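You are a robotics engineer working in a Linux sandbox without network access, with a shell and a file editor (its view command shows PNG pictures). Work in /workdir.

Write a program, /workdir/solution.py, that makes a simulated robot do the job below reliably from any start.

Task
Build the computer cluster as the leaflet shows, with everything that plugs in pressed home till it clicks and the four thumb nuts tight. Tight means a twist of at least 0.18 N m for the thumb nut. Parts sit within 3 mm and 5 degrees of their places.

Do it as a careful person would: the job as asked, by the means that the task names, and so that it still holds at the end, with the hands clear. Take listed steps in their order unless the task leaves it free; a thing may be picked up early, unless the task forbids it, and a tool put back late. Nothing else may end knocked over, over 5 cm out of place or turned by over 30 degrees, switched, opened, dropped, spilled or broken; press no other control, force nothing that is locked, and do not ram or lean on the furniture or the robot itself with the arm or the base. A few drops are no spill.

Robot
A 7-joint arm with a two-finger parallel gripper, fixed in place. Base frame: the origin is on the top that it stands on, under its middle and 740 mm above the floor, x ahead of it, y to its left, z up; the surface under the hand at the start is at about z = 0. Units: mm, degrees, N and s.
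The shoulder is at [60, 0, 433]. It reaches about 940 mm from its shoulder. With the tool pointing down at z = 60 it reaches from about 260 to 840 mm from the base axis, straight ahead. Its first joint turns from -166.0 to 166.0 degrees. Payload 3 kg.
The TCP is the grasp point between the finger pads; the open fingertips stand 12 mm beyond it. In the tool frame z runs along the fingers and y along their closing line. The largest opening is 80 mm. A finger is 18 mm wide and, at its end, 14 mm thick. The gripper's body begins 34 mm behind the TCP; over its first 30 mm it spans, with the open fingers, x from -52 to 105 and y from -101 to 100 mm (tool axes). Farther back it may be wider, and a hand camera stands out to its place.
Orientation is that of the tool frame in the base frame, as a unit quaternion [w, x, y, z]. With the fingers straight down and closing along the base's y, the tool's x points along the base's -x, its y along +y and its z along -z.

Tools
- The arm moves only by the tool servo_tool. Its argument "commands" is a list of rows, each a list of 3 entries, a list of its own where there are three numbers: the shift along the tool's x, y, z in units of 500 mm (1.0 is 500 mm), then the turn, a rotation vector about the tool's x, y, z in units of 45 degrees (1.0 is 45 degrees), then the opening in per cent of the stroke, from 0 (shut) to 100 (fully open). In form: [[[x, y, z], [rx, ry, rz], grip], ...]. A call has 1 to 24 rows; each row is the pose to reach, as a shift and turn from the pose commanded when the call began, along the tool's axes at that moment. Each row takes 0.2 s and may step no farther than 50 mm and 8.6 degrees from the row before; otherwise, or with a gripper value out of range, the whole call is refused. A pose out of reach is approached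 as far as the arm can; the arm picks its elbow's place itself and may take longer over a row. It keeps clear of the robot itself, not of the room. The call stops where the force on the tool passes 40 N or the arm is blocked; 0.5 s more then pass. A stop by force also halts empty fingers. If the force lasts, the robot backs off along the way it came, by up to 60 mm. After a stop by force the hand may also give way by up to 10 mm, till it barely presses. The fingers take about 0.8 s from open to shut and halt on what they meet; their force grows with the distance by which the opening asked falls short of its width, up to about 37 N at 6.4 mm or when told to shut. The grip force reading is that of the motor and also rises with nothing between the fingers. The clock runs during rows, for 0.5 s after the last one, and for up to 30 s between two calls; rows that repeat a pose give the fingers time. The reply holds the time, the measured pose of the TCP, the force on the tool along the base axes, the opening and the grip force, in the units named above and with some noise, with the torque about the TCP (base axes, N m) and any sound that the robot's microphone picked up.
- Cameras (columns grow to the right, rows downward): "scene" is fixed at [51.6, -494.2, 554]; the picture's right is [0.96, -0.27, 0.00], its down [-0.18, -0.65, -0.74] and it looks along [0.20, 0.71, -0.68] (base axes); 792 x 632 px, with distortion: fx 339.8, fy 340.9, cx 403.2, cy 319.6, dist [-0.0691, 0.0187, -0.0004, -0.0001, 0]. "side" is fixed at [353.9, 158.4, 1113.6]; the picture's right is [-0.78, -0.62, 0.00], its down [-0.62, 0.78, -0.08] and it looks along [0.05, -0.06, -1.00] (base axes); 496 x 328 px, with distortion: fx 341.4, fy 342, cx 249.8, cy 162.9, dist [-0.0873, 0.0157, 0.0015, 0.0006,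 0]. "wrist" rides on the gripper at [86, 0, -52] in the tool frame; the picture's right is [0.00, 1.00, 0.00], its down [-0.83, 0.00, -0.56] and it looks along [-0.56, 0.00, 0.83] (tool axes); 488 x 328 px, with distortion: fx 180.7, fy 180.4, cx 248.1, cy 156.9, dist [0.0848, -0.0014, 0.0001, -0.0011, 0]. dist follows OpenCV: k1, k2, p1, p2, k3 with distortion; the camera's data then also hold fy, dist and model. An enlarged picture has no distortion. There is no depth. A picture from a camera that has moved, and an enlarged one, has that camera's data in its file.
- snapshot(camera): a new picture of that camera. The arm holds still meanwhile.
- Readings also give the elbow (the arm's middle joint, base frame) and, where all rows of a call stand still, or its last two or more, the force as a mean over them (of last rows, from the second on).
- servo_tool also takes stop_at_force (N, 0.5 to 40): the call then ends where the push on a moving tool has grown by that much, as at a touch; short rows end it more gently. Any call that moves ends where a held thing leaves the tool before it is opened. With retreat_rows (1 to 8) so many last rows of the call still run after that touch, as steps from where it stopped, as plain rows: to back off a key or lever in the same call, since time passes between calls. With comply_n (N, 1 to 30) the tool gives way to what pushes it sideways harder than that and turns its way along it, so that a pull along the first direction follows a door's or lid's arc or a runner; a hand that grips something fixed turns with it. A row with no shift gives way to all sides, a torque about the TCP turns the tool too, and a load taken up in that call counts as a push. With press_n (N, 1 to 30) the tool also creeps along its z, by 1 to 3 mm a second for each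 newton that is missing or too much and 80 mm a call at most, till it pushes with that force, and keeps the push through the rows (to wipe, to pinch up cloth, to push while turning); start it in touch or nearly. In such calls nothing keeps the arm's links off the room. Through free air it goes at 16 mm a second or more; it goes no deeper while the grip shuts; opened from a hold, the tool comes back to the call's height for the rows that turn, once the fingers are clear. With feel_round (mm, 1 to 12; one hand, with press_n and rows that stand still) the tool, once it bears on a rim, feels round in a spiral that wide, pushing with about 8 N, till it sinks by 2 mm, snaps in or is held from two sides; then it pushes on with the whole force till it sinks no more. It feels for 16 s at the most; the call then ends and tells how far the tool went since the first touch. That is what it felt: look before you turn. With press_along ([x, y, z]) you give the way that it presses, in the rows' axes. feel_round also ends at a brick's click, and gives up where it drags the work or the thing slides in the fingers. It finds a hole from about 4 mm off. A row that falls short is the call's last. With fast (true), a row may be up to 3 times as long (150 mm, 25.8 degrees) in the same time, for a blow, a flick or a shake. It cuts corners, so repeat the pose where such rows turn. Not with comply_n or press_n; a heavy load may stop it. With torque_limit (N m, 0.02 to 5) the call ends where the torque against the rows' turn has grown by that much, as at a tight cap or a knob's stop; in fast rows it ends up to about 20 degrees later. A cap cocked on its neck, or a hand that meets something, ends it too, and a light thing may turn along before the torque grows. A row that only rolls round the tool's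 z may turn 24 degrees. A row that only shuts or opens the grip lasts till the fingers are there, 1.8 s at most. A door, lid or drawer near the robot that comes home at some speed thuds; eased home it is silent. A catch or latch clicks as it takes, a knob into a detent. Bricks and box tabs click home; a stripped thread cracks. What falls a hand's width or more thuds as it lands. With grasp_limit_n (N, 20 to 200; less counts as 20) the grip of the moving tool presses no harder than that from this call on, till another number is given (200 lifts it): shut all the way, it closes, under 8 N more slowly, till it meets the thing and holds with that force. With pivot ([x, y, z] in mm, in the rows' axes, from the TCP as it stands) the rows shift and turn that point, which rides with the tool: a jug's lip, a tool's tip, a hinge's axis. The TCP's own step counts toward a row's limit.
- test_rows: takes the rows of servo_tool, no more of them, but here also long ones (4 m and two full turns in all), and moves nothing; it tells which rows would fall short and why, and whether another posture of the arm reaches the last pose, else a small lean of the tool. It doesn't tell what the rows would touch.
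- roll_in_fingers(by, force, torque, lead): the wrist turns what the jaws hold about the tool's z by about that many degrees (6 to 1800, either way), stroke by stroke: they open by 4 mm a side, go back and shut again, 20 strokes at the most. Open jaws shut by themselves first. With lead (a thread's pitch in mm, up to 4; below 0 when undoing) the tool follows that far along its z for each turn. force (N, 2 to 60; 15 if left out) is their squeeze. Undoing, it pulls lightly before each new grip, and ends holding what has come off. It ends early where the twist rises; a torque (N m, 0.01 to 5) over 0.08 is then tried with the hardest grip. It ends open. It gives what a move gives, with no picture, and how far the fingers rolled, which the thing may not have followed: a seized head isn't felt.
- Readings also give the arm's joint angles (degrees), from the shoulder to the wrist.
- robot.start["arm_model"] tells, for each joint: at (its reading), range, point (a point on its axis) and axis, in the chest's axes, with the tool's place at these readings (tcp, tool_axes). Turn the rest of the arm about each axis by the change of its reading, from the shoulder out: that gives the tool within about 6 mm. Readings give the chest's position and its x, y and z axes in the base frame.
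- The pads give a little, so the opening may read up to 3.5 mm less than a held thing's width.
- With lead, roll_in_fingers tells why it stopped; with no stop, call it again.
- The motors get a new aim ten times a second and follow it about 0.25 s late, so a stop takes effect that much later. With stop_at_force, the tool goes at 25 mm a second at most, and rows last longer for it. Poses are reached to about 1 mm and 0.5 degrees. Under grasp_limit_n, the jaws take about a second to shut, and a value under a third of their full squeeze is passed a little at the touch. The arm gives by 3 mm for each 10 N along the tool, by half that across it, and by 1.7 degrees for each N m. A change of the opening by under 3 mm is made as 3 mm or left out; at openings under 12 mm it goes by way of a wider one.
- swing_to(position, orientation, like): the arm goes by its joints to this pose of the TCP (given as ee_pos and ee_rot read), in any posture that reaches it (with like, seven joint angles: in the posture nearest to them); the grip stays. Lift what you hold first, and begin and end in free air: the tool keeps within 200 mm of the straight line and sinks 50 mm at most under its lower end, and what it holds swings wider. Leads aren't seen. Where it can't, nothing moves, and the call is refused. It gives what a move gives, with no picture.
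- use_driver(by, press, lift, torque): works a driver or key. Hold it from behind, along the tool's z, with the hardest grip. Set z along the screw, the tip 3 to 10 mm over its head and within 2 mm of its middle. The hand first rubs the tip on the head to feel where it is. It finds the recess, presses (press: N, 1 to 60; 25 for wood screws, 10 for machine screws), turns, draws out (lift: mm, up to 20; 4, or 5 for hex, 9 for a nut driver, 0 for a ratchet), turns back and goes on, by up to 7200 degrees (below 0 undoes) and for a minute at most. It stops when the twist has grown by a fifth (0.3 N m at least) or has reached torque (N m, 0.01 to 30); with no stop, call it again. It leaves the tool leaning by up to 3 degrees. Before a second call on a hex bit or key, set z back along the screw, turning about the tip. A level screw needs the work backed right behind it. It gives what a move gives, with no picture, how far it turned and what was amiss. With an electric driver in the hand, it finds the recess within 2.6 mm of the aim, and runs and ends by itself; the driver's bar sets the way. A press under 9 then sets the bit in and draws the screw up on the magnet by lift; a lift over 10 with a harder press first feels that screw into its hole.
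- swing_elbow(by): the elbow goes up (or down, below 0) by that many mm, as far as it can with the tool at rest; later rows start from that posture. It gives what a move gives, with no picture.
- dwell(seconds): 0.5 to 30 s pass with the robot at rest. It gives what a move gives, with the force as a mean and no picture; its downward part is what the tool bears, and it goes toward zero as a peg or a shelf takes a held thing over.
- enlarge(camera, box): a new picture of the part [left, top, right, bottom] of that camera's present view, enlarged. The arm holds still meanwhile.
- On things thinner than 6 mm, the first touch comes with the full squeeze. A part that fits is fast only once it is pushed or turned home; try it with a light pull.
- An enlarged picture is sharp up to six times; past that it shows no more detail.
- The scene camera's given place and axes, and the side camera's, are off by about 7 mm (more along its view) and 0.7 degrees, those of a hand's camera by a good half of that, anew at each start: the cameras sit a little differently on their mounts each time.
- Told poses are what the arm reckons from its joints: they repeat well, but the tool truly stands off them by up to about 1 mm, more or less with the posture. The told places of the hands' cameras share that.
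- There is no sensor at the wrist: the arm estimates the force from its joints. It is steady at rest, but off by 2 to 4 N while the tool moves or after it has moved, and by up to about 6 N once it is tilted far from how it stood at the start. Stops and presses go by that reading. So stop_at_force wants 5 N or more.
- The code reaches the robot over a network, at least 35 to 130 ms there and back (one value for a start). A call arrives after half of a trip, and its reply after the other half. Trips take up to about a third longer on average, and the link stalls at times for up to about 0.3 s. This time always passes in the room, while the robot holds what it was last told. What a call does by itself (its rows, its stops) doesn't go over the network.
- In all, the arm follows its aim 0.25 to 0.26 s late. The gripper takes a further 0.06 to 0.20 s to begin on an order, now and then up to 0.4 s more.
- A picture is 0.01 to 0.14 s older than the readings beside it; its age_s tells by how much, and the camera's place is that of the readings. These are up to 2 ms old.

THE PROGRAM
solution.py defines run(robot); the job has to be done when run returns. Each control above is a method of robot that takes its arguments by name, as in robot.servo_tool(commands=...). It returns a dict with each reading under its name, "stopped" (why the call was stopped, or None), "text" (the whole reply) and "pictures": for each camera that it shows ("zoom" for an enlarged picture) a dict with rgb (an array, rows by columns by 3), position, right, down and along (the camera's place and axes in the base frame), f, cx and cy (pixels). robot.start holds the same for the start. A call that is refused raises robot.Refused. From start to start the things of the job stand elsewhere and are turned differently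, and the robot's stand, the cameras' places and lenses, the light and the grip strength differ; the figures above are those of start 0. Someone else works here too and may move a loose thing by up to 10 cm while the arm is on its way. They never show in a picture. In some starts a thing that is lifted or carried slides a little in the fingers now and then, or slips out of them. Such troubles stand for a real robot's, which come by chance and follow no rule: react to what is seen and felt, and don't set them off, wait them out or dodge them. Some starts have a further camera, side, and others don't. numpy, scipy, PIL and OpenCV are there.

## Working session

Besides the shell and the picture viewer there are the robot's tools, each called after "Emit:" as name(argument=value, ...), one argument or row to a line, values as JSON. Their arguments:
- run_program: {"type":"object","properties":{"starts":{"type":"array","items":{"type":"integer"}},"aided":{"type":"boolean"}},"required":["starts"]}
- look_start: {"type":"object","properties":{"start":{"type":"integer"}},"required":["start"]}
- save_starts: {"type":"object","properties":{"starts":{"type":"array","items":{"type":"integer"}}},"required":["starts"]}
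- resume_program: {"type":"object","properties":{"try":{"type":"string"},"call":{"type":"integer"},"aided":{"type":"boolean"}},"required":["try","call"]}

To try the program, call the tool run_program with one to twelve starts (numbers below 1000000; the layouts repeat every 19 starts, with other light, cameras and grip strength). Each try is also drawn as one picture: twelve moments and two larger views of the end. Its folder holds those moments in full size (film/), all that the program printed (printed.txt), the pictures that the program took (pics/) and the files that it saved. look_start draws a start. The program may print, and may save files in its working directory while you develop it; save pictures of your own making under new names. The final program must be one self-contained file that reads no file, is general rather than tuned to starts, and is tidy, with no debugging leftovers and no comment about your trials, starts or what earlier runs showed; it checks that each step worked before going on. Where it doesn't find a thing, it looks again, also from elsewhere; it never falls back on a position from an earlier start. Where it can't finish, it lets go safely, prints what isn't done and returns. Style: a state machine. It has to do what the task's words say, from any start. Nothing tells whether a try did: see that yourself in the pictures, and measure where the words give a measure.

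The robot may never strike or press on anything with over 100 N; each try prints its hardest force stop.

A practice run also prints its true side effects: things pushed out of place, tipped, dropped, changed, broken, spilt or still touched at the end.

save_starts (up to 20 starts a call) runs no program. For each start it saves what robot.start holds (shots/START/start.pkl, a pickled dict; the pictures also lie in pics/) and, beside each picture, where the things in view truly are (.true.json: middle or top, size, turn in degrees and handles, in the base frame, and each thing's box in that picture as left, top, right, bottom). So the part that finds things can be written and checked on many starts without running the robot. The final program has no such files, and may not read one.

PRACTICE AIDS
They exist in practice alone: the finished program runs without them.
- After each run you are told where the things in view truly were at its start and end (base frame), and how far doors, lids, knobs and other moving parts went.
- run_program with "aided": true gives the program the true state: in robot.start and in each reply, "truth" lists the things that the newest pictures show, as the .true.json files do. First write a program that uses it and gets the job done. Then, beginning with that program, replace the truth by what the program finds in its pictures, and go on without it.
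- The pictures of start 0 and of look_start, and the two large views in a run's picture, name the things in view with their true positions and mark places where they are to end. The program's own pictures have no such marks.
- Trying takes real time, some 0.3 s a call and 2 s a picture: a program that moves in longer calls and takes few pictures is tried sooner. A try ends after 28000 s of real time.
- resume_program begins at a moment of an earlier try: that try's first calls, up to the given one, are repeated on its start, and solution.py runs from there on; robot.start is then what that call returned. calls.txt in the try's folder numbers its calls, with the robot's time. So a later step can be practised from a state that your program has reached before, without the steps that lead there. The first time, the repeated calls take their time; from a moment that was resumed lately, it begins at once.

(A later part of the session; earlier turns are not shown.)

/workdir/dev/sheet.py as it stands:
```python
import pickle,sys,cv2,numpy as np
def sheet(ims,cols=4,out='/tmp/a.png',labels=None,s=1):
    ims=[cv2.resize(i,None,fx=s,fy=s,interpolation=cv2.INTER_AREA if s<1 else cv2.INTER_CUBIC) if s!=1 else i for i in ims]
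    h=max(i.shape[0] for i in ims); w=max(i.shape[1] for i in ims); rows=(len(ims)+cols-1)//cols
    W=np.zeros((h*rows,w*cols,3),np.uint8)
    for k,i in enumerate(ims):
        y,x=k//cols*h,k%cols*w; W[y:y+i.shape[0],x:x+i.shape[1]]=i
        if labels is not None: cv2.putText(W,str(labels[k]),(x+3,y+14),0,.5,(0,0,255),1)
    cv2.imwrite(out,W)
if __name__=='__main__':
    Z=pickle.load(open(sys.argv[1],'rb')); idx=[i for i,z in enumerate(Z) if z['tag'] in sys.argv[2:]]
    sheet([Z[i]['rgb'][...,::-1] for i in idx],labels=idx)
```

```bash
cd /workdir/dev; cat p6_plan.py
```

```text
# ----------------------------------------------------------------------------- grips and moves

HALF_TURNS = [UPRIGHT, turn(EZ, 180)]
SPINS = [turn(EZ, yaw) for yaw in range(0, 360, 30)]
LEANS = [UPRIGHT] + [turn(spin[:3, 0], lean) for lean in (20, 40) for spin in SPINS[::2]]
ALIKE = {"fuse": HALF_TURNS, "deck": HALF_TURNS, "nut": SPINS, "spacer": SPINS}

# the blocks by which things can be held, each with the axis along which the jaws close
HOLDS = {
    "card": [(MODELS["red"].solids[0], 1), (MODELS["red"].solids[0], 2), (MODELS["red"].solids[1], 1),
             (Solid((-3.7, 12.2), (-18, 18), (4, 35.8)), 0)],
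    **{kind: [(body, 0), (body, 1), (Solid((tab.lo[0], tab.hi[0]), (-8, 8), (tab.lo[2], body.hi[2])), 2)]
       for kind in ("drive", "power", "fuse") for body, tab in [MODELS[kind].solids[:2]]},
    "spacer": [(Solid((-3, 3), (-7.5, 7.5), (0, 60)), 1)], "nut": [(Solid((-3, 3), (-12.7, 12.7), (5, 16)), 1)],
    "board": [(solid, 0) for solid in MODELS["board"].solids if solid.colour in ("blue", "yellow")],
    "deck": [(MODELS["deck"].solids[0], axis) for axis in (0, 1)],
}
HOLDERS = {**{colour: {"card tray": CARD_HOLDERS} for colour in CARD_COLOURS},
           "drive": {"card tray": DRIVE_HOLDERS, "power tray": [POWER_HOLDER]}, "power": {"power tray": [POWER_HOLDER]},
           "fuse": {"card tray": CARD_HOLDERS, "power tray": [FUSE_HOLDER]}}
PLAY, CLOSEST, HOVER, DROP, PUSH = 3.5, 1.0, 50.0, 2.5, 50.0
IN_THE_WAY = 5.0
CAMERA = np.array([86.0, 0.0, -52.0])


def alike(kind):
    return np.array(ALIKE.get(kind, [UPRIGHT]))


def guises(thing):
    """The poses that a thing may as well be said to have. Round things get a level y axis."""
    at = thing.at
    if thing.kind in ("spacer", "nut"):
        at = at @ turn(EZ, heading(at[2, :2]))
    ends = [at, at @ shift(z=60) @ turn(EX, 180)] if thing.kind == "spacer" else [at]
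    return np.vstack([end @ alike(thing.kind) for end in ends if end[2, 2] > -0.5 or len(ends) == 1])


class Grips:
    """Ways to hold a thing: the tool's poses in its frame, the widths held, costs, and a number for each direction."""

    def __init__(self, tools, widths, costs, families):
        self.tools, self.widths, self.costs, self.families = (np.array(v) for v in (tools, widths, costs, families))

    def only(self, rows):
        return Grips(self.tools[rows], self.widths[rows], self.costs[rows], self.families[rows])


def grips_of(kind, ends):
    """The grips on a kind of thing that come from above at each end of a move.

    Good ones cover much of a block's face and lie near the thing's middle.
    """
    pad, found = lattice(spread(-9, 9, 2.5), [0], spread(-5.5, FINGERTIP, 2.5)), []
    ups = [np.vstack([site.poses[:, 2, :3] for site in sites]) for sites in ends]
    for (block, axis), tilt in itertools.product(HOLDS["card" if kind in CARD_COLOURS else kind], range(0, 360, 5)):
        frame, half = pose(block.middle, np.roll(AXES, axis - 1, 0)), np.roll(block.half, 1 - axis)
        hand = frame @ turn(EY, tilt)
        if any((up @ hand[:3, 2]).min() > -np.cos(np.radians(sites[0].steepest)) for up, sites in zip(ups, ends)):
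            continue
        tip, ticks = carry(turn(EY, tilt), [(-9, 0, FINGERTIP), (9, 0, FINGERTIP)]), []
        for k in (0, 2):  # from where the fingertips nearly reach the block's far side
            way, step = np.sign(tip[:, k].sum()), np.clip(half[k] / 4, 1.2, 3.5)
            deepest = half[k] - 1.6 - (way * tip[:, k]).max() if abs(tip[:, k].mean()) > 5 and half[k] > 3 else 0
            ticks.append((way or 1) * deepest + step * np.arange(-24, 25))
        places = lattice(ticks[0], [0], ticks[1])
        places = places[(np.abs(places) < half + 12).all(1)]
        points = places[:, None] + carry(turn(EY, tilt), pad)
        touch = (0.5 + (half - np.abs(points))[..., ::2] / 2.4).clip(0, 1).prod(-1)
        area = touch.mean(1) * 18 * 17.5
        centres = np.einsum("np,npa->na", touch, points) / (touch.sum(1, keepdims=True) + 1e-6)
        lever = np.linalg.norm(carry(frame, centres) - MODELS[kind].middle, axis=1)
        astray = np.linalg.norm(centres - points.mean(1), axis=1)
        cost, good = 60 / (area + 1) + (lever / 30) ** 2 + (astray / 14) ** 2, area > 14
        for side in HALF_TURNS[:1 if kind in ALIKE else 2]:
            tools = np.tile(np.float32(hand @ side), (good.sum(), 1, 1))
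            tools[:, :3, 3] = carry(frame, places[good])
            found.append((tools, np.full(len(tools), 2 * half[1]), cost[good], np.full(len(tools), len(found))))
    return Grips(*map(np.concatenate, zip(*found))) if found else None


def way_up(tools):
    """The direction in which the fingers leave a thing: as nearly upward as runs along their pads."""
    return unit(EZ - tools[..., :3, 1] * tools[..., 2, 1:2])


def tightness(gap, blocked=np.inf):
    return np.where(gap < CLOSEST, blocked, np.exp(-np.maximum(gap - CLOSEST, 0) / 2.5))


class Site:
    """Somewhere for a thing to be: poses in a host's frame or on the table.

    depth tells how deep it goes in there, roll how far the hand has to turn it either way, and play how far
    each finger stands off it when the jaws are open.
    """

    def __init__(self, use, host, poses, depth=0.0, cost=0.0, roll=0.0):
        self.use, self.host, self.local, self.depth, self.cost, self.roll = use, host, np.array(poses), depth, cost, roll
        self.steepest, self.easy_tilt = (4, 17) if roll else (32, 17) if use == "goal" else (68, 65)
        self.play = PLAY / 2 if host and not roll else PLAY

    @property
    def poses(self):
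        return self.host.at @ self.local if self.host else self.local


class End:
    """One end of a move: what each grip costs in each pose of the thing there, as far as that has been checked."""

    def __init__(self, room, thing, sites, grips, near, fixed):
        self.room, self.thing, self.grips, self.near, self.fixed = room, thing, grips, near, fixed
        self.sites = [site for site in sites for _ in site.local]
        self.poses = np.vstack([site.poses for site in sites])
        self.plain = np.array([self.plain_cost(site, at) for site, at in zip(self.sites, self.poses)], np.float32)
        self.tight, self.effort = np.full_like(self.plain, -1), np.full_like(self.plain, 0.45)
        self.cost = self.plain
        self.blockers, self.postures = {}, {}
        self.others = [other for other in room.but(thing) if other.distance(self.poses[:, :3, 3]).min() < 200]

    def plain_cost(self, site, at):
        """What the hand's tilt, its nearness to the table and, where it rolls, its being off the axis cost."""
        rows = np.float32(at[2]) @ self.grips.tools
        tilt, cost = np.degrees(np.arccos(np.clip(-rows[:, 2], -1, 1))), np.full(len(rows), np.inf)
        for width in np.unique(self.grips.widths):
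            fit = (tilt < site.steepest) & (self.grips.widths == width)
            floor = (rows[fit, :3] @ hand_at(round(width + 2 * site.play, 1)).corners.T).min(1, initial=1e3) + rows[fit, 3]
            cost[fit] = site.cost + tightness(floor) + (tilt[fit] / site.easy_tilt) ** 2
        return cost + site.roll / 5 * (self.grips.tools[:, :2, 3] ** 2).sum(1)

    def least_costs(self, guess):
        """Each grip's cost in its best pose; guess stands for the clearance of directions that weren't looked at."""
        self.cost = self.plain + np.where(self.tight < 0, np.float32(guess), self.tight) + self.effort
        return self.cost.min(0)

    def paths(self, places, rows):
        """The tool's poses from above down to the grip, and through its rolls there."""
        tools = self.poses[places] @ self.grips.tools[rows]
        rise = np.array([self.sites[k].depth for k in places])[:, None] + HOVER
        paths = np.repeat(tools[:, None], 5, 1)
        paths[..., :3, 3] += (rise * [1, 0.55, 0.28, 0.1, 0])[..., None] * way_up(tools)[:, None]
        roll = self.sites[0].roll
        rolls = [tools[:, None] @ turn(EZ, roll * part) for part in (0.5, 1, 0.5, 0, -0.5, -1, -0.5, 0) if roll]
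        return np.hstack([paths, *rolls])

    def gaps(self, place, row):
        """How near the hand and the thing come to each other thing on the way."""
        path, site, model = self.paths([place], [row])[0], self.sites[place], self.thing.model
        opening, others = round(self.grips.widths[row] + 2 * site.play, 1), self.others
        gaps = {other: gap.min() for other, gap in self.room.hand_gaps(path, opening, others, 12).items()}
        if site.use != "here":
            others = [other for other in others if other.loose or site.use == "table"]
            for other, gap in self.room.load_gaps(model, path @ inverse(self.grips.tools[row]), others, 12).items():
                gaps[other] = min(gaps.get(other, FAR), gap.min())
        gaps = {other: gap - (other.doubt if other else 0) for other, gap in gaps.items()}
        own = hand_at(opening).distance(carry(inverse(path[2:5]) @ self.poses[place], model.shell)).min()
        return {**gaps, self.thing: own if own < site.play - 0.5 else FAR}

    def check_clearance(self, rows):
        """Checks some grips; the others of their direction can have at most as much more room as they lie apart."""
        new = [key for key in zip(self.cost[:, rows].argmin(0), rows) if key not in self.blockers]
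        for place, row in new:
            kin = np.flatnonzero(self.grips.families == self.grips.families[row])
            off = np.linalg.norm(self.grips.tools[kin, :3, 3] - self.grips.tools[row, :3, 3], axis=1)
            gaps = self.gaps(place, row)
            movable = [other for other in gaps if other not in (None, self.thing, *self.fixed) and other.loose]
            least = sum(tightness(gap + off, IN_THE_WAY if other in movable else np.inf) for other, gap in gaps.items())
            self.tight[place, kin] = np.maximum(self.tight[place, kin], least + 0.25)
            self.tight[place, row] = least[kin == row][0]
            self.blockers[place, row] = [other for other in movable if gaps[other] < CLOSEST]
        return len(new)

    def check_reach(self, rows):
        keys = zip(self.cost[:, rows].argmin(0), self.grips.families[rows])
        new = {key: row for key, row in zip(keys, rows) if key not in self.postures}
        if new:
            paths = self.paths([place for place, _ in new], list(new.values()))
            for (place, family), path, q, cost in zip(new, paths, *self.room.follow(paths[:, ::2], self.near)):
                mouth = carry(self.poses[place], (self.sites[place].depth - 6) * EZ + lattice([-4, 4], [-8, 8], [8]))
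                screens = [other for other in self.others if other.kind not in FURNITURE]
                eye = carry(path[2], CAMERA)
                blind = self.room.hidden(mouth, eye, screens).mean() + max(0, 1 - 2 * unit(eye - mouth.mean(0))[2])
                self.postures[place, family] = q
                self.effort[place, self.grips.families == family] = 0.4 * cost + 1.5 * blind * bool(self.sites[place].host)
        return len(new)

    def stop(self, row):
        """The best way to use this grip, or None if that has yet to be checked."""
        place = self.cost[:, row].argmin()
        q, blockers = self.postures.get((place, self.grips.families[row])), self.blockers.get((place, row))
        return None if q is None or blockers is None else Stop(self.sites[place], self.poses[place], q, blockers)


Stop = namedtuple("Stop", "site at q blockers")
Move = namedtuple("Move", "cost grip width stops")


def plan(room, thing, ends, near, limit, fixed, grips=None):
    """The cheapest grip that works at each end of a move; an end is a list of sites. None if none costs under limit.

    Loose things may be in its way, but not the fixed ones. Grips like those that have failed cost more.
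    """
    grips = all(ends) and (grips or grips_of(thing.kind, ends))
    if not grips:
        return None
    for sites in ends:
        grips = grips.only(np.isfinite(End(room, thing, sites, grips, near, fixed).plain.min(0)))
    for failed in thing.failed:
        grips.costs += 0.7 * np.exp(-np.linalg.norm((grips.tools - failed)[:, :3] * [3, 3, 3, 0.1], axis=(1, 2)))
    ends = [End(room, thing, sites, grips, near, fixed) for sites in ends]
    for tries in range(1000):
        hopeful = grips.costs + sum(end.least_costs(0.3) for end in ends)
        total = grips.costs + sum(end.least_costs(0.3 + tries / 60) for end in ends)
        rows = np.flatnonzero(hopeful < limit)
        rows = rows[np.argsort(total[rows])]
        if not len(rows):
            break
        best, stops = rows[0], [end.stop(rows[0]) for end in ends]
        if all(stops):
            return Move(total[best], np.float64(grips.tools[best]), grips.widths[best], stops)
        leaders = rows[np.sort(np.unique(grips.families[rows], return_index=True)[1])]
        if not any(end.check_clearance(leaders[:1]) for end in ends):
            any(end.check_reach(leaders[:12]) for end in ends)
    return None


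def holders(room, thing):
    """The holders that a plug-in part can stand in. It is let go a little above their rims."""
    return [Site("holder", tray, [shift(*place, HOLDER_TOP + DROP) @ side for side in HALF_TURNS], -thing.model.lo[2] - DROP, 2.5)
            for kind, places in HOLDERS.get(thing.kind, {}).items() for tray in room.of(kind) for place in places]


def handiness(room, things, places):
    """How good places on the table are for taking something from among these things, and the space there."""
    out = (places - room.chain.shoulder) * [1, 1, 0]
    marks = places + 10 * EZ - np.multiply.outer([0, 70], unit(out))
    space = np.min([thing.distance(marks + height * EZ).min(0) for thing in things for height in (0, 70)], axis=0)
    space = np.minimum(space, room.wall_gap(places) - 100)
    return 10 + np.minimum(space, 120) / 20 - np.abs(np.linalg.norm(out, axis=1) - 510) / 120, space


def handy_poses(room, thing, rest, place):
    """Poses of a thing at a place; a plug-in part that lies is turned so that the hand can come at it aslant."""
    poses = np.array([resting(thing.model, spin @ rest, place[None])[0] for spin in SPINS])
    if thing.kind not in PLUGS or abs(rest[2, 2]) > 0.5:
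        return poses[::3]
    paths = np.array([[pointing(place + height * EZ, heading(at[:, 2]), -50) for height in (70, 15)] for at in poses])
    gaps = np.min([*room.hand_gaps(paths[:, 1], 50, room.but(thing)).values()], axis=0)
    cost = room.follow(paths, HOME)[1] + tightness(gaps - 10, IN_THE_WAY)
    return poses[np.argsort(cost)[:max(1, min(3, (cost < cost.min() + 1).sum()))]]


def free_spots(room, thing, cost, grips):
    """Sites on the bare table where a thing is easy to take again; in the hand it may also be set down as it hangs."""
    places = room.places(25, 40 + thing.model.radius)
    (worth, space), way = handiness(room, room.but(thing), places), np.linalg.norm(places - thing.middle, axis=1)
    worth = (worth - way / 500) * (space > thing.model.radius + 10) * (way > 60 * thing.moves)
    rests = [(rest, 2.5 * (k > 0)) for k, rest in enumerate(rests_of(thing.kind)) if k == 0 or abs(rest[2, 2]) < 0.5]
    rests += [(DOWN @ pose(axes=grips.tools[0, :3, :3].T), 12)] if grips else []
    return [Site("table", None, handy_poses(room, thing, rest, places[k]), cost=cost + extra)
            for k in peaks(places[:, None], worth, 150, 2) for rest, extra in rests]


def next_move(room, thing, goals, near, fixed=(), grips=None):
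    """The move that gets a thing on its way to one of the goals: there, into a holder or to a better spot.

    Without goals it only gets out of the way. With grips it is in the hand already.
    """
    start = [] if grips else [[Site("here", None, guises(thing))]]
    detour = {"fuse": 9, "drive": 7}.get(thing.kind, 6 if thing.kind in PLUGS else 3.5) + 3 * thing.moves
    best = None
    for sites in (goals, holders(room, thing) if (goals or grips) and not thing.site else []):
        best = plan(room, thing, start + [sites], near, best.cost if best else 24, fixed, grips) or best
    if (not best or best.cost > detour + 1) and (thing.moves < 3 or grips or not goals):
        spots = free_spots(room, thing, detour if goals else 0, grips)
        best = plan(room, thing, start + [spots], near, best.cost if best else 34, fixed, grips) or best
    return best


def plan_push(room, thing, near):
    """A way for the shut fingers to slide a thing to a handier place: the tool's path and its first posture, or None."""
    hand, others, points = hand_at(0.0), room.but(thing), carry(thing.at, thing.model.shell[::3])
    paths, costs, foot = [], [], thing.middle * [1, 1, 0]
    for way in carry(np.array(SPINS), [EX])[:, 0]:
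        places = np.outer([0, PUSH / 2, PUSH], way)
        gain = np.diff(handiness(room, room.of("stand", "leaflet", "base"), foot + places[::2])[0])[0]
        gaps = room.load_gaps(thing.model, np.array([moved(thing.at, by) for by in places]), others).values()
        if gain > 0.2 and all(gap.min() > min(gap[0] - 1, 2) for gap in gaps):
            for tool in (lean @ spin @ DOWN for lean in LEANS[:7] for spin in SPINS):
                tool = moved(tool, foot + (max(points[:, 2].min(), 0) + 2 - lowest(tool, hand.corners)) * EZ)
                while hand.distance(carry(inverse(tool), points)).min() < 4:
                    tool = moved(tool, -2 * way)
                paths.append([moved(tool, by) for by in (HOVER * EZ, 20 * EZ, *places)])
                costs.append(-gain - 10 * tool[2, 2])
    if paths:
        paths = np.array(paths)
        gaps = np.min([*room.hand_gaps(paths.reshape(-1, 4, 4), 0.0, others, 12).values()], axis=0)
        costs += tightness(gaps.reshape(len(paths), -1).min(1) - DOUBT / 2)
        rows = np.argsort(costs)[:60]
        q, effort = room.follow(paths[rows, ::2], near)
        best = np.argmin(costs[rows] + 0.4 * effort)
        return (paths[rows[best]], q[best]) if costs[rows[best]] + effort[best] < np.inf else None
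    return None
```

```bash
cd /workdir/dev; cat lg.sh; ls /workdir/runs | tail -8; cat devlib.py; cat t_k.py
```

```text
#!/bin/bash
# lg.sh run from to [width]: compact log
python3 - "$@" <<'P'
import sys,re
run=sys.argv[1]; a=int(sys.argv[2]) if len(sys.argv)>2 else 0; b=int(sys.argv[3]) if len(sys.argv)>3 else 10**6; w=int(sys.argv[4]) if len(sys.argv)>4 else 170
call=0; out=[]
for l in open(f'/workdir/runs/{run}/log.txt'):
    l=l.rstrip(); m=re.match(r'== (\w+) call (\d+) t (\d+)',l)
    if m:
        call=int(m[2]); l=f'={m[1]} {call}'
        if m[1] in('choose','inspect'): continue
    l=re.sub(r"'stopped': .stopped in row (\d+): the force on the tool changed by as \w*.",r'touch\1',l); l=re.sub(r'\s+',' ',l).replace('[ ','[').replace(' ]',']').replace('servo_tool ','')
    if l.startswith('rolled'): l='rolled'+l[l.rindex('['):]
    l=l.replace("{'by': 1800, 'force': 15, 'torque': 0.25, 'lead': 1.0}",''); l=re.sub(r"\{touch(\d+).*?\}",r'touch\1',l)
    if re.search(r"\} \{'stops so far': '[^']*'\} ",l): continue
    if a<=call<=b: out.append(l[:w])
print('\n'.join(out).replace('\n=',' ='))
P
019_start4
020_start4
021_start1
021_start11
021_start12
021_start14
021_start4
021_start9
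import os; os.environ["OPENBLAS_NUM_THREADS"]="1"
import glob,pickle,os,sys
HERE=os.path.dirname(os.path.abspath(__file__))
def log(*a): print(*a)
def keep(*a): pass
for f in sorted(glob.glob(HERE+'/p[0-9]_*.py')): exec(compile(open(f).read(),f,'exec'))
from sheet import sheet
np.set_printoptions(precision=2,suppress=True,linewidth=160)
def draw(view,items,s=2,gain=1):
    im=cv2.resize(np.clip(view.rgb[...,::-1]*float(gain),0,255).astype('u1'),None,fx=s,fy=s,interpolation=cv2.INTER_CUBIC)
    for model,at in items:
        p,t,seen,_=model.edges_from(carry(inverse(at),view.eye)); h=model.step*.3
        a=(view.project(carry(at,(p-t*h)[seen]))+.5)*s-.5; b=(view.project(carry(at,(p+t*h)[seen]))+.5)*s-.5
        for u,v in zip(a,b):
            if abs(u).max()<5000 and abs(v).max()<5000: cv2.line(im,tuple((u*16).astype(int)),tuple((v*16).astype(int)),(255,0,255),1,cv2.LINE_AA,4)
    return im
def load_views(path):
    out=[]
    for d in pickle.load(open(path,'rb')):
        v=View.__new__(View); v.__dict__.update({k:x for k,x in d.items() if k in('rgb','f','centre','size','told','tool','opening','camera','eye','axes')}); v.hand=hand_at(round(d.get('opening',80),1)); v.known=[]; v.prepare(d.get('white'),lambda p,e: np.zeros(len(p),bool)); out.append(v)
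    return out
def ortho(v,at,xr,yr,s):
    x,y=np.meshgrid(np.arange(*xr,1/s),np.arange(yr[1],yr[0],-1/s)); P=carry(at,np.stack([x,y,0*x],-1)); px=v.project(P)
    return sample(v.rgb[...,::-1].copy(),px),v.inside(px)&((P-v.eye)@v.axes[:,2]>10)
def gridlines(im,xr,yr,s,step):
    for a in range(int(np.ceil(xr[0]/step))*step,int(xr[1]),step): X=int((a-xr[0])*s); cv2.line(im,(X,0),(X,im.shape[0]),(255,160,0),1); cv2.putText(im,str(a),(X+1,11),0,.4,(0,0,255),1)
    for a in range(int(np.ceil(yr[0]/step))*step,int(yr[1]),step): Y=int((yr[1]-a)*s); cv2.line(im,(0,Y),(im.shape[1],Y),(255,160,0),1); cv2.putText(im,str(a),(1,Y-1),0,.4,(0,0,255),1)
    return im
import json,time
def run_dir(s): return sorted(d for d in glob.glob(f'/workdir/runs/0*_start{s}') if os.path.exists(d+'/fine.pkl'))[-1]
def chain_for(s): return Chain(pickle.load(open(f'/workdir/shots/{s%19}/start.pkl','rb')))
def truth(s):
    seen={}
    for f in sorted(glob.glob(f'/workdir/shots/{s%19}/pics/*.true.json')):
        for t in json.load(open(f))['things']: seen[(t['name'],tuple(t['centre']))]=t
    K={'carrier':'board','fan':'deck'}
    for t in seen.values(): n=t['name'].replace(' computer card','').replace('plug-in ','').split()[0]; t['kind']=K.get(n,n)
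    return list(seen.values())

class Up(pickle.Unpickler):
    def persistent_load(self, p):
        return MODELS[p[1]] if p[0] == 'model' else globals()[p[1]] if p[0] == 'class' else None
def ck(run, call=None):
    fs=sorted(glob.glob(f'/workdir/runs/{run}/ck/{call if call is not None else "*"}_*.pkl'),key=lambda f:(int(os.path.basename(f).split('_')[0]),f))
    b,state,calls,_=Up(open(fs[-1],'rb')).load(); return b
def mark(*a): pass
def describe(m):
    out = f'{m.cost:.1f} w{m.width:.0f} tcp{np.round(m.grip[:3,3]).astype(int)} -> {m.stops[-1].site.use}'
    for st in m.stops:
        tool = st.at @ m.grip; out += f' {np.degrees(np.arccos(-tool[2,2].clip(-1,1)))*np.sign(tool[2,0]+1e-3):.0f}° {st.at[:3,3].round()}'
    return out
def kept(run,n):
    ds,fitted,room=pickle.load(open(glob.glob(f'/workdir/runs/{run}/k/{n:04d}_*')[0],'rb')); out=[]
    for d in ds:
        v=View.__new__(View); v.__dict__.update(d); v.hand=hand_at(round(d.get('opening',80),1)); v.known=[]; v.prepare(d.get('white'),lambda p,e: np.zeros(len(p),bool)); out.append(v)
    return out,fitted,room
def why(room,t,sites,n=10,here=True):
    ends=[[Site("here",None,guises(t))],sites]
    g=grips_of(t.kind,ends)
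    for sites in ends:
        g=g.only(np.isfinite(End(room,t,sites,g,HOME,()).plain.min(0))); print('grips',len(g.costs),'fam',len(set(g.families)))
    E=[End(room,t,s,g,HOME,()) for s in ends]
    tot=g.costs+sum(e.least_costs(.3) for e in E)
    rows=np.argsort(tot); lead=rows[np.sort(np.unique(g.families[rows],return_index=True)[1])]
    for e in E: e.check_reach(lead)
    for r in lead[:n]:
        out=f'{tot[r]:.1f} w{g.widths[r]:.0f} {g.tools[r][:3,3].round()}'
        for e in E:
            p=e.cost[:,r].argmin(); gp=e.gaps(p,r); tool=e.poses[p]@g.tools[r]
            out+=f' | tilt {np.degrees(np.arccos(-tool[2,2])):.0f} eff {e.effort[p,r]:.1f} '+str({(k.kind if k else None):round(float(v),1) for k,v in gp.items() if v<3})
        print(out)
from devlib import *
run=sys.argv[1]; ims=[]
for n in sys.argv[2:]:
    raw=n.endswith('r'); n=int(n.rstrip('r'))
    vs,fitted,room=kept(run,n)
    for v in vs:
        im=draw(v,[] if raw else [(MODELS[k],at) for k,at in fitted],s=1.3); cv2.putText(im,str(n),(5,20),0,.7,(0,255,255),2); ims.append(cv2.resize(im,(634,426)))
while len(ims)%2: ims.append(ims[0]*0)
cv2.imwrite('/workdir/pics/k.png',np.vstack([np.hstack(ims[i:i+2]) for i in range(0,len(ims),2)]))
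```

```bash
cd /workdir/runs; d=$(ls -d 021*14); grep -n "PICK\|FAULT\|REPLAN\|  !" $d/log.txt | cut -c1-190 | head -30
```

```text
31:PICK board 4.3 w13 tcp[-32   4  17] -> goal 5° [ 86. 293.  -0.] 5° [283.  51.  15.]
42:   ! 169 servo_tool {'stop_at_force': 6} {'stopped': 'stopped in row 4: the force on the tool changed by as much a'} [-2.0, -0.4, 0.6]
44:   ! 170 servo_tool {'press_n': 10, 'feel_round': 3, 'press_along': [-0.07762215250848138, 0.009703648278358972, 0.9969356251283437]} {'stopped': 'stopped in row 4: it sank and bears agai
47:   ! 171 servo_tool {} {'stopped': 'stopped in row 11: the held thing left the tool; the command'} [0.6, 0.1, 1.5]
48:FAULT the board did not go in
56:FAULT the arm did not get through
137:PICK nut 2.4 w25 tcp[-1  0 19] -> table 19° [ 456. -151.    3.] -10° [100. 500.   0.]
156:PICK spacer 1.3 w15 tcp[ 0  0 35] -> table -0° [ 440. -265.    4.] 0° [ 575. -475.    0.]
175:PICK spacer 0.9 w15 tcp[ 0  0 35] -> table -0° [ 362. -291.    4.] 0° [ 250. -500.    0.]
182:   ! 918 servo_tool {'stop_at_force': 6} {'stopped': 'stopped in row 5: the force on the tool changed by as much a'} [-1.0, -0.7, 1.3]
195:PICK power 1.5 w38 tcp[11  0  3] -> table -1° [ 399. -117.   14.] 0° [115. 400.  10.]
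202:   ! 1026 servo_tool {'stop_at_force': 6} {'stopped': 'stopped in row 5: the force on the tool changed by as much a'} [-0.4, -2.2, 2.6]
215:PICK spacer 4.0 w15 tcp[10  0 36] -> table -30° [ 526. -228.    7.] 60° [ 450. -475.    0.]
234:PICK nut 1.9 w25 tcp[ 0  0 19] -> table 0° [387. -46.  -0.] 0° [ 100. -500.    0.]
236:   ! 1278 servo_tool {'stop_at_force': 10} {'stopped': 'stopped in row 1: the force on the tool changed by as much a'} [0.9, 0.3, -0.6]
237:   ! 1279 servo_tool {'stop_at_force': 10} {'stopped': 'stopped in row 1: the force on the tool passed its limit at '} [1.1, -0.7, -1.0]
238:FAULT the fingers met something
250:PICK nut 2.4 w25 tcp[ 0  0 19] -> table 0° [458.  68.  -0.] 0° [225. 350.   0.]
252:FAULT the nut is not where it was
270:PICK purple 1.2 w36 tcp[16  0 18] -> table 0° [493. 389.   4.] 0° [542. 600.   4.]
289:PICK drive 2.4 w29 tcp[12  0 11] -> table 0° [417. 197.   5.] 0° [233. 337.   5.]
308:PICK nut 2.9 w25 tcp[-1  0 19] -> table 10° [393.  82.  -0.] 10° [ 100. -500.    0.]
310:   ! 1745 servo_tool {'stop_at_force': 10} {'stopped': 'stopped in row 2: the force on the tool changed by as much a'} [-0.4, 1.4, 2.9]
311:   ! 1746 servo_tool {'stop_at_force': 10} {'stopped': 'stopped in row 1: the force on the tool changed by as much a'} [2.6, 1.0, 1.4]
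312:FAULT the fingers met something
324:PICK nut 2.5 w25 tcp[-1  0 19] -> table 10° [387. -45.  -0.] 10° [ 100. -500.    0.]
327:   ! 1862 servo_tool {} {'stopped': 'stopped in row 5: the held thing left the tool; the commande'} [-1.5, 0.3, 0.0]
328:FAULT the nut is not in the fingers
346:PICK nut 1.8 w25 tcp[ 0  0 19] -> table 0° [ 548. -304.   -0.] 0° [ 600. -375.    0.]
365:PICK nut 2.8 w25 tcp[ 1  0 19] -> table -15° [393.  82.  -0.] -15° [ 100. -500.    0.]
```

```bash
cd /workdir/dev; ./lg.sh 021_start14 130 260 220; echo; grep -n "^17[01] \|^169 " /workdir/runs/021_start14/replies.txt | cut -c1-900
```

```text
=pick 135
PICK board 4.3 w13 tcp[-32 4 17] -> goal 5° [86. 293. -0.] 5° [283. 51. 15.]
[3] glance board 0.85 [-0.32 0.09 0.21] [0. -0.01 -0.05]
at grip [-0.04 0.66 -0.84 0.04 -0.41 0.03]
[4] load board [0.79 0.79 0.05] [0.1 0.16 0.24 -0.18 -0.17 -0.09] 12.5 =bring 148 =align 153
[5] load board [0.41 0.47 16.37] [0.37 -0.12 0.08 -0.19 -0.08 -0.11] 12.2
[6] glance base 0.38 [0.4 -0.23 0.15] [0.01 0.01 0.3]
[7] load board [0.43 0.47 16.52] [0.02 -0.01 0.03 0.1 -0.22 0.34] 12.2
[8] glance base 0.43 [-0.03 -0.35 0.04] [0.01 0.01 0.11] =insert 165
 ! 169 {'stop_at_force': 6} touch4 [-2.0, -0.4, 0.6]
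 standoff [0.55 -0.66 69.91 -0.1 -0.2 -0.14] [-2.0, -0.4, 0.6]
 ! 170 {'press_n': 10, 'feel_round': 3, 'press_along': [-0.07762215250848138, 0.009703648278358972, 0.9969356251283437]} {'stopped': 'stopped in row 4: it sank and bears again, or is held from t', 'the tool went since th
felt 0]] | stopped in row 4: it sank and bears again, or is held from two sides; the commanded pose is now the measured one
 standoff [0.65 -9. 53.25 5.97 0.62 0.4] [-0.6, 0.6, 1.6]
 ! 171 {} {'stopped': 'stopped in row 11: the held thing left the tool; the command'} [0.6, 0.1, 1.5]
FAULT the board did not go in =recover 171 =search_near 172
 REFUSED 188 swing_to {'position': [374.855, 109.258, 478.0], 'orientation': [0.0, 0.508, 0.862, 0.0], 'like': [-14.937, -46.782, 27.615, 148.18, 20.365, 76.031, 60.693]} from [-29.8 -41.2 5. 149. 3.7 72.1 76.6] it found
 REFUSED 189 swing_to {'position': [374.855, 109.258, 478.0], 'orientation': [0.0, 0.508, 0.862, 0.0], 'like': [-14.937, -46.782, 27.615, 148.18, 20.365, 76.031, 60.693]} from [-22.1 -43.9 16.1 148.6 11.8 74.1 68.9] it f
 REFUSED 189 swing_to {'position': [387.342, 48.927, 482.813], 'orientation': [0.001, 0.586, 0.811, 0.003], 'like': [-18.518, -45.341, 21.857, 148.39, 16.082, 75.066, 64.796]} from [-22.1 -43.9 16.1 148.6 11.8 74.1 68.9]
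 REFUSED 190 swing_to {'position': [387.342, 48.927, 482.813], 'orientation': [0.001, 0.586, 0.811, 0.003], 'like': [-18.518, -45.341, 21.857, 148.39, 16.082, 75.066, 64.796]} from [-20.4 -44.7 19.1 148.5 14. 74.6 66.6] 
FAULT the arm did not get through =recover 190 =search_near 190
hunt [('board', [318.0, 107.0, 3.0], 0.04), ('board', [176.0, 59.0, 0.0], 0.0)] =search_table 214
hunt [('board', [314.0, 35.0, 7.0], 0.26)]

169:169 servo_tool {'stop_at_force': 6} [-6.52  0.16 75.91] time: 174.9 | ee_pos: [287.4, 81.6, 103.5] | ee_rot: [-0.044, -0.005, 0.999, -0.002] | force: [-2.0, -0.4, 0.6] | torque: [0.04, 0.13, -0.32] | grip_width: 12.2 | gripper_force: 40.8 | joint angles: [3.2, 27.3, 28.7, 153.8, 121.5, -12.2, -92.7] | elbow: [267.0, 51.0, 681.1] | joints allow a turn about the tool's z of: [260.0, -140.0] | chest position: [-0.2, -0.1, 432.9] | chest axes: [[1.0, 0.0, 0.0], [0.0, 1.0, 0.0], [0.0, 0.0, 1.0]] | stopped in row 4: the force on the tool changed by as much as was asked; the commanded pose now lies on the row's line, as far along as the tool got
170:170 servo_tool {'press_n': 10, 'feel_round': 3, 'press_along': [-0.07762215250848138, 0.009703648278358972, 0.9969356251283437]} [0. 0. 0.] time: 181.1 | ee_pos: [276.8, 81.2, 87.7] | ee_rot: [0.009, -0.01, 1.0, 0.005] | force: [-0.6, 0.6, 1.6] | mean force: [-2.79, -0.43, 5.61] | torque: [-0.1, 0.13, -0.14] | grip_width: 12.2 | gripper_force: 40.7 | joint angles: [44.2, 25.8, -7.1, 156.3, 136.2, 4.3, -99.6] | elbow: [218.9, 139.9, 682.0] | joints allow a turn about the tool's z of: [250.0, -160.0] | the tool went since the first touch: [-10.5, -0.7, -15.4] | chest position: [-0.2, -0.1, 432.9] | chest axes: [[1.0, 0.0, 0.0], [0.0, 1.0, 0.0], [0.0, 0.0, 1.0]] | stopped in row 4: it sank and bears again, or is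 held from two sides; the commanded pose is now the measured one
171:171 servo_tool {} [-12.04   1.16 -49.8 ] time: 183.8 | ee_pos: [288.1, 81.9, 138.4] | ee_rot: [-0.042, -0.006, 0.999, -0.004] | force: [0.6, 0.1, 1.5] | torque: [-0.19, -0.07, 0.02] | grip_width: 0.0 | gripper_force: 28.5 | joint angles: [-17.3, 25.8, 48.4, 155.1, 123.6, -20.6, -96.6] | elbow: [256.9, 4.0, 693.9] | joints allow a turn about the tool's z of: [260.0, -130.0] | chest position: [-0.2, -0.1, 432.9] | chest axes: [[1.0, 0.0, 0.0], [0.0, 1.0, 0.0], [0.0, 0.0, 1.0]] | stopped in row 11: the held thing left the tool; the commanded pose is now the measured one
```

```bash
cd /workdir/dev; ./lg.sh 021_start11 130 620 200
```

```text
=pick 131
PICK drive 3.6 w29 tcp[12 0 4] -> table 23° [209. 443. 18.] 25° [88. 492. 5.]
[3] glance drive 0.55 [0.23 -0.01 0.26] [1.29 0.45 -0.24]
at grip [0.3 -0.06 -0.11 0.04 -0.09 -0.12]
[4] load drive [0.59 0.5 2.09] [0.71 0.35 -0.02 0.32 0.13 -0.19] 28.8 =bring 143
 ! 144 swing_to {} {'stopped': 'the force on the tool passed its limit at 40 N (the readings'} [6.4, -5.5, 0.2]
FAULT the arm did not get through =recover 144
[5] load drive [0.58 0.61 0.48] [0.3 0.58 0.19 0.23 -0.16 -0.11] 28.8 =replan 147
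REPLAN drive 2.1 w29 tcp[13 -1 4] -> table 25° [83. 487. 5.] =bring 147
[6] load drive [0.64 0.66 0.11] [1.24 0.33 -0.22 0.41 -0.46 -0.25] 28.8 =put_down 151 =release 153
opened [-0.49 0.39 0.04] [0.2, -0.3, 0.6]
[7] close board [207.03 531.67 5.72] 0.74 moved [0.36 0.07] up [-0. -0. 1. -0.08]
[8] close drive [223.3 577.8 16.88] 0.74 moved [0.75 3.11] up [1. -0.01 0.01 16.77] =pick 171
PICK drive 2.0 w29 tcp[11 0 15] -> table -1° [231. 565. 17.] 0° [75. 360. 5.]
[9] glance drive 0.47 [-0.08 0.31 0.15] [0.14 0.09 -0.02]
at grip [0.3 0.56 -0.52 0.32 -0.04 -0.15]
[10] load drive [0.63 0.63 0.38] [-1.2 -0.14 0.62 0.05 0.06 -0.05] 28.8 =bring 183
[11] load drive [0.55 0.45 0.46] [-0.66 0.04 0.54 -0.05 0.29 -0.07] 28.8 =put_down 186 =release 188
opened [-0.26 0.14 0.3] [-1.0, 0.2, 1.2]
[12] close board [207.01 531.73 5.65] 0.76 moved [0.09 0.06] up [-0. -0. 1. -0.15]
[13] close base [282.08 250.89 44.82] 0.61 moved [1.17 0.36] up [0. 0. 1. -0.42] =pick 208
PICK board 2.9 w13 tcp[8 4 16] -> goal 0° [207. 532. -0.] 0° [282. 251. 16.]
[14] glance board 0.85 [0.27 0.13 0.14] [-0.16 -0.08 0.04]
at grip [0.07 -0.16 -0.25 0.38 0.07 0.41]
[15] load board [0.57 0.75 1.69] [-0.4 1. -0.25 -0.45 -0.1 -0.22] 12.7 SLID =replan 220
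REPLAN board 2.6 w13 tcp[9 4 16] -> goal 0° [282. 251. 16.] =bring 220 =align 222
[16] load board [0.76 0.75 0.05] [-0.04 0.04 -0.12 0.13 0.02 -0.02] 12.7
[17] glance base 0.73 [0.41 0.07 0.34] [-0. 0. 0.13]
[18] load board [0.76 0.76 0.07] [-0.02 0.31 -0.14 0.11 0.1 -0.04] 12.7
[19] glance base 0.81 [-0.11 0.36 0.13] [-0.02 0.01 -0.04] =insert 234
 standoff [0.16 0.98 0.22 0.16 -0. 0.06] [-1.6, -0.3, 3.3]
 standoff [0.16 0.98 0.22 0.16 -0. 0.06] [-1.6, -0.3, 3.3] =release 238
opened [-0.94 -0.15 -0.23] [0.7, 0.8, 1.0]
[20] close red [368.89 648.02 8.65] 0.79 moved [1.67 0.08] up [1. 0. 0.02 4.03]
[21] close card tray [402.25 525.76 7.39] 0.8 moved [0.78 0.11] up [0. -0. 1. -0.36] =pick 256
PICK red 6.1 w44 tcp[18 0 22] -> holder -24° [368. 665. 4.] 65° [429. 502. 16.]
[22] glance red 0.65 [0.12 0.12 0.01] [-0.05 0.15 0.]
at grip [-0.44 0.53 -0.6 0.4 0.04 -0.28]
[23] load red [0.45 0.67 2.87] [-0.69 -0.06 -1.27 -0.48 0.41 0.26] 43.0 SLID =replan 268
REPLAN red 5.3 w44 tcp[18 0 22] -> holder 65° [429. 502. 16.] =bring 268 =align 270
[24] load red [0.59 0.59 0.05] [0.66 -0.18 0.09 0. 0.13 0.04] 43.0
[25] glance card tray 0.82 [0.44 -0.63 -0.14] [-0.02 -0. 0.11]
[26] load red [0.6 0.38 5.63] [0.58 -0.27 -0.02 0.15 0.07 -0.05] 43.0
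[27] glance card tray 0.79 [0.04 -0.84 -0.17] [0.01 -0.02 -0.16] =insert 282
 ! 286 {'stop_at_force': 6} touch3 [1.3, 0.9, 0.5]
 standoff [-0.1 0.39 5.74 0.15 -1.27 0.18] [1.3, 0.9, 0.5]
 ! 287 {'press_n': 10, 'feel_round': 3, 'press_along': [-0.9029102806284862, -0.0009606570205814355, 0.4298279914959963]} {'the tool went since the first touch': [-4.4, 0.5, -4.9]} [1.1, -6.3, 8.4]
felt 1, -0.0001, 1.0]] | stops so far: 1, the hardest at 40 N
[28] load red [0.6 0.6 0.08] [0.72 -0.12 0.25 0.18 1.97 -0.02] 43.0
 standoff [-0.69 -3.46 -1.46 -0.32 -2.19 -0.03] [0.9, -6.6, 9.5] =release 289
opened [-0.03 -3.34 1.63] [0.1, -1.4, -0.5]
[29] glance red 0.54 [1.58 -0.12 -0.05] [-0.09 0.56 -0.96]
[30] close in site board 0.52 [1.2 -1.48 0.3 -0.4 -0.05 -0.41] =pick 304
PICK red 0.9 w16 tcp[4 0 21] -> goal -1° [431. 500. 13.] -0° [303. 322. 28.]
[31] glance red 0.49 [-0.23 0.78 -0.12] [0.04 -0.04 -0.66]
at grip [0. 0.07 -0.23 0.19 -0.16 -0.06]
[32] load red [0.45 0.46 17.2] [-0.1 -0.1 0.53 -0.01 -0.1 -0.12] 14.9 =bring 316 =align 319
[33] load red [0.56 0.66 17.87] [-0.73 0.15 -0.29 -0.26 0.46 0.39] 14.9
[34] glance board 0.32 [-5.29 -0.55 0.2] [0. -0.01 -0.74]
[35] load red [0.65 0.48 15.38] [-0.5 -0.18 -0.47 -0.34 1.81 0.28] 14.9
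[36] glance board 0.24 [0.11 -0.04 -0.08] [0.02 0.01 -0.2] =insert 331
 standoff [0.13 0.33 0.16 0.17 0.19 0.1] [0.2, -1.4, 0.0]
 standoff [0.13 0.33 0.16 0.17 0.19 0.1] [0.2, -1.4, 0.0]
 standoff [-0.52 0.77 -3.34 0.74 0.3 -0.02] [-4.2, -4.5, 24.3]
 standoff [-0.52 0.77 -3.34 0.74 0.3 -0.02] [-4.2, -4.5, 24.3] =release 336
opened [0.62 -0.39 3.44] [0.4, 0.0, 1.2]
 ! 339 swing_to {} {'stopped': 'the force on the tool passed its limit at 40 N (the readings'} [-0.4, -0.4, 1.3]
FAULT the arm did not get through =recover 339
[37] close yellow [419.23 286.4 8.24] 0.79 moved [1.84 4.65] up [1. -0. 0.01 3.87] =pick 346
PICK yellow 7.4 w36 tcp[16 0 18] -> table 0° [436. 291. 4.] 0° [182. 650. 4.]
[38] glance yellow 0.78 [0.48 -0.32 -0.07] [0.08 -0.01 -0.05]
at grip [-0.05 -0.04 -0.34 -0.05 0.43 0.28]
[39] load yellow [0.8 0.79 0.23] [-0.7 0.04 0.63 -0.05 -0.32 0.] 35.0 =bring 359
[40] load yellow [0.8 0.52 7.91] [-1.22 0.19 0.07 -0.13 0.04 0.02] 35.0 =put_down 364 =release 366
opened [-0.08 -0.11 0.3] [-1.2, 1.4, 1.8]
[41] close yellow [199.92 649.25 8.4] 0.78 moved [1.26 0.37] up [1. 0.01 -0.01 4.29] =pick 374
PICK yellow 6.1 w44 tcp[17 0 27] -> holder 50° [182. 649. 4.] -40° [429. 548. 16.]
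[42] glance yellow 0.82 [0.92 0.02 -0.11] [-0.07 -0.07 -0.03]
at grip [0.22 -0.27 0.51 0.01 -0.01 0.01]
[43] load yellow [0.79 0.8 0.2] [0.28 0.83 -0.15 0.02 0.4 -0.13] 43.2 =bring 387 =align 391
[44] load yellow [0.71 0.68 0.5] [-0.29 0.45 0.72 -0.19 -0.14 -0.01] 43.2
[45] glance card tray 0.8 [-0.85 0.65 0.65] [-0.02 0.07 -1.02]
[46] load yellow [0.69 0.67 0.09] [-0.02 0.48 0.34 -0.3 0.35 0.03] 43.2
[47] glance card tray 0.66 [-0.09 -0.57 0.18] [0.04 0. -0.22] =insert 403
 standoff [0.16 0.72 1.02 0.26 -0.14 0.01] [0.3, 0.2, -1.7]
[48] load yellow [0.69 0.66 3.76] [-0.32 0.04 0.68 -0.2 -0.07 -0.] 43.2
 standoff [-0.48 1.02 0.9 0.35 0.29 -0.03] [0.3, 0.1, -1.8] =release 409
opened [-0.85 -0.74 -0.33] [0.7, 0.9, -0.9]
[49] glance yellow 0.69 [1.46 0.46 -0.09] [0.04 -0.81 -0.8] =pick 413
PICK yellow 1.2 w16 tcp[4 0 32] -> goal 1° [429. 549. 14.] 0° [297. 282. 28.]
[50] glance yellow 0.74 [0.64 -0.13 -0.23] [-0.07 0.52 -0.05]
at grip [0.45 -0.41 0.73 0.33 -0.15 0.04]
[51] load yellow [0.31 0.44 16.95] [1.59 0.86 6.52 0.3 -16.2 -0.17] 14.4 SLID =replan 426
REPLAN yellow 21.8 w16 tcp[5 3 37] -> table 0° [205. 654. 13.] =bring 426
[52] load yellow [0.53 0.57 1.7] [-0.13 0.4 0.15 0.03 1.05 -0.09] 14.4 =put_down 429 =release 431
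opened [-0.6 0.09 0.8] [-1.2, -1.7, 3.2]
[53] close purple [336.19 745.65 7.8] 0.8 moved [2.99 4.63] up [1. -0.01 0. 3.51] =pick 439
PICK purple 7.6 w36 tcp[17 -10 18] -> table -10° [352. 739. 4.] -10° [185. 534. 4.]
[54] glance purple 0.79 [0.04 0.6 0.05] [0.14 0.04 0.06]
at grip [0.12 0.08 -0.79 0.23 0.05 0.19]
[55] load purple [0.76 0.54 1.7] [-1.13 0.3 0.47 -0.34 -0.14 -0.36] 35.0 =bring 451
[56] load purple [0.79 0.76 0.65] [-0.38 0.27 0.29 0.01 -0.36 -0.08] 35.0 =put_down 455 =release 457
opened [-0.16 0.29 0.88] [-1.9, -0.4, 3.1]
[57] close purple [200.5 526.4 7.98] 0.77 moved [1.73 0.77] up [1. -0. -0.02 4.04] =pick 465
PICK purple 5.9 w44 tcp[17 0 29] -> holder -30° [185. 535. 4.] 60° [429. 596. 17.]
[58] glance purple 0.67 [0.01 0.23 0.23] [0.11 0.14 0.]
at grip [0.28 0.37 0.33 0.04 0. 0.09]
[59] load purple [0.76 0.76 4.25] [0.15 -0.69 -0.7 0.09 -1. -0.03] 43.2 =bring 478 =align 481
[60] load purple [0.62 0.55 7.87] [0.25 -0.07 -0.15 0.22 1.02 -0.1] 43.2
[61] glance card tray 0.62 [-0.23 -0.84 -0.17] [0.01 -0.03 0.07]
[62] load purple [0.64 0.62 1.25] [0.42 -0.1 -0.41 0.08 0.38 -0.05] 43.2
[63] glance card tray 0.74 [0.63 -0.32 -0.29] [0. -0.03 -0.18] =insert 493
 standoff [-0.34 -0.06 0.56 -0.01 0.33 -0.05] [0.7, 1.0, -2.6]
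[64] load purple [0.64 0.61 1.67] [0.24 0.1 -0.07 0.16 0.12 -0.09] 43.2
 standoff [-0.35 0.15 0.12 0.01 -0.04 -0.07] [0.8, 1.0, -2.5] =release 499
opened [0.3 0.12 0.26] [0.7, 1.1, -2.2]
[65] glance purple 0.6 [0.42 0.02 0.37] [-0.02 -0.72 -0.03] =pick 503
PICK purple 1.4 w16 tcp[4 0 21] -> goal 1° [430. 595. 14.] -0° [296. 202. 28.]
[66] glance purple 0.6 [-1.19 0.82 -0.15] [-0.16 0.56 -0.09]
at grip [-0.67 0.02 -0.34 0.17 0.05 -0.25]
[67] load purple [0.76 0.45 19.59] [-1.16 -0.49 0.29 0.3 -0.12 -0.4] 14.9 =bring 517
 REFUSED 519 swing_to {'position': [296.852, 197.463, 107.116], 'orientation': [0.003, 1.0, -0.009, -0.002], 'like': [27.903, 29.616, 21.54, 141.739, 135.862, -14.761, 90.718]} from [36.1 31.4 18.2 12 =align 521
[68] load purple [0.77 0.8 2.4] [-0.14 -0.54 0.3 -0.07 0.85 -0.3] 14.9
[69] glance board 0.26 [-0.91 -0.24 -0.04] [-0.01 -0. 0.27]
[70] load purple [0.73 0.45 12.63] [-0.08 -0.38 -0. 0.07 0.23 -0.29] 14.9
[71] glance board 0.19 [-0.03 -0.14 -0.21] [-0. 0.01 -0.21] =insert 533
 standoff [0.4 -0.81 0.18 0.11 -0.31 -0.4] [-1.0, -0.3, 0.1]
 standoff [0.4 -0.81 0.18 0.11 -0.31 -0.4] [-1.0, -0.3, 0.1]
 standoff [0.27 0.09 -0.44 0.11 -0.77 -0.4] [-3.5, 0.1, 25.1]
 standoff [0.27 0.09 -0.44 0.11 -0.77 -0.4] [-3.5, 0.1, 25.1] =release 538
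opened [0.02 0.08 0.39] [-0.1, 0.8, 0.7]
[72] close blue [493.03 589.53 8.26] 0.81 moved [2.34 5.85] up [1. 0. 0. 4.] =pick 547
PICK blue 5.6 w44 tcp[17 0 29] -> holder -25° [510. 588. 4.] 65° [427. 499. 16.]
[73] glance blue 0.61 [0.3 -0.06 -0.22] [-0.05 0.18 0.1]
at grip [0.39 -0.18 0.15 0.3 0.03 -0.32]
[74] load blue [0.64 0.62 1.16] [-1.99 0.1 0.95 -0.35 -0.24 0.26] 43.2 =bring 559 =align 562
[75] load blue [0.58 0.29 7.42] [0.12 -0.27 0.1 -0.18 0.5 0.26] 43.2
[76] glance card tray 0.85 [-0.42 0.66 -0.3] [-0.01 -0.02 0.15]
[77] load blue [0.57 0.34 5.62] [0.33 -0.14 -0.06 -0.25 0.41 0.25] 43.2
[78] glance card tray 0.85 [0.24 0.28 -0.14] [-0.01 -0.01 0.15] =insert 574
 standoff [-0.17 0.37 -0.1 0.13 0.04 -0.3] [-0.2, 2.1, 0.5]
[79] load blue [0.61 0.49 6.05] [-0.07 -0.05 -0.32 -0.27 1.05 0.3] 43.2
 standoff [-0.05 0.51 -0.08 0.17 0.62 -0.39] [-0.3, 2.1, 0.6] =release 580
opened [-0.35 0.31 -0.12] [-0.3, 2.1, 0.9]
[80] glance blue 0.62 [0.68 -0.98 0.53] [-0.08 -0.35 -0.02] =pick 584
PICK blue 1.6 w16 tcp[4 0 32] -> goal -0° [428. 499. 14.] -0° [296. 241. 28.]
[81] glance blue 0.64 [-0.82 0.89 -0.09] [0.03 0.54 -0.24]
at grip [-0.2 0.59 -0.06 -0.16 -0.06 0.04]
[82] load blue [0.77 0.78 0.81] [-0.09 -0.57 0.2 -0.61 0.57 -0.22] 14.4 =bring 598 =align 600
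 ! 601 {'stop_at_force': 10} touch2 [0.5, 3.9, 1.6]
[83] load blue [0.53 0.52 11.7] [0.91 -0.19 0.41 0.3 0.93 -0.02] 14.4
[84] glance board 0.11 [-0.9 0.18 0.09] [-0. -0.01 -0.]
FAULT the board is not where it was =recover 604
[85] load blue [0.49 0.52 8.86] [0.96 -0.19 0.59 0.2 0.1 -0.14] 14.4 =replan 605
REPLAN blue 3.5 w16 tcp[4 -1 32] -> holder -0° [429. 596. 16.] =bring 605 =align 608
[86] load blue [0.65 0.48 12.33] [-0.49 0.63 0.59 -0.71 2.96 -0.28] 14.4
[87] glance card tray 0.71 [0.75 0.3 0.37] [0.02 -0.06 -0.27]
[88] load blue [0.66 0.42 13.38] [1.03 0.79 -0.02 -0.85 2.34 -0.21] 14.4
[89] glance card tray 0.72 [-0.06 -0.1 -0.14] [0.04 -0.02 0.05] =insert 620
 standoff [0.1 0.35 0.14 -0.07 0.28 0.13] [-1.3, 1.3, 0.4]
[90] load blue [0.7 0.53 12.08] [0.65 0.25 0.04 -1.02 2.24 -0.24] 14.4
 standoff [-0.15 -0.1 0.81 -0.17 0.11 0.17] [-1.1, 1.3, 0.5]
```

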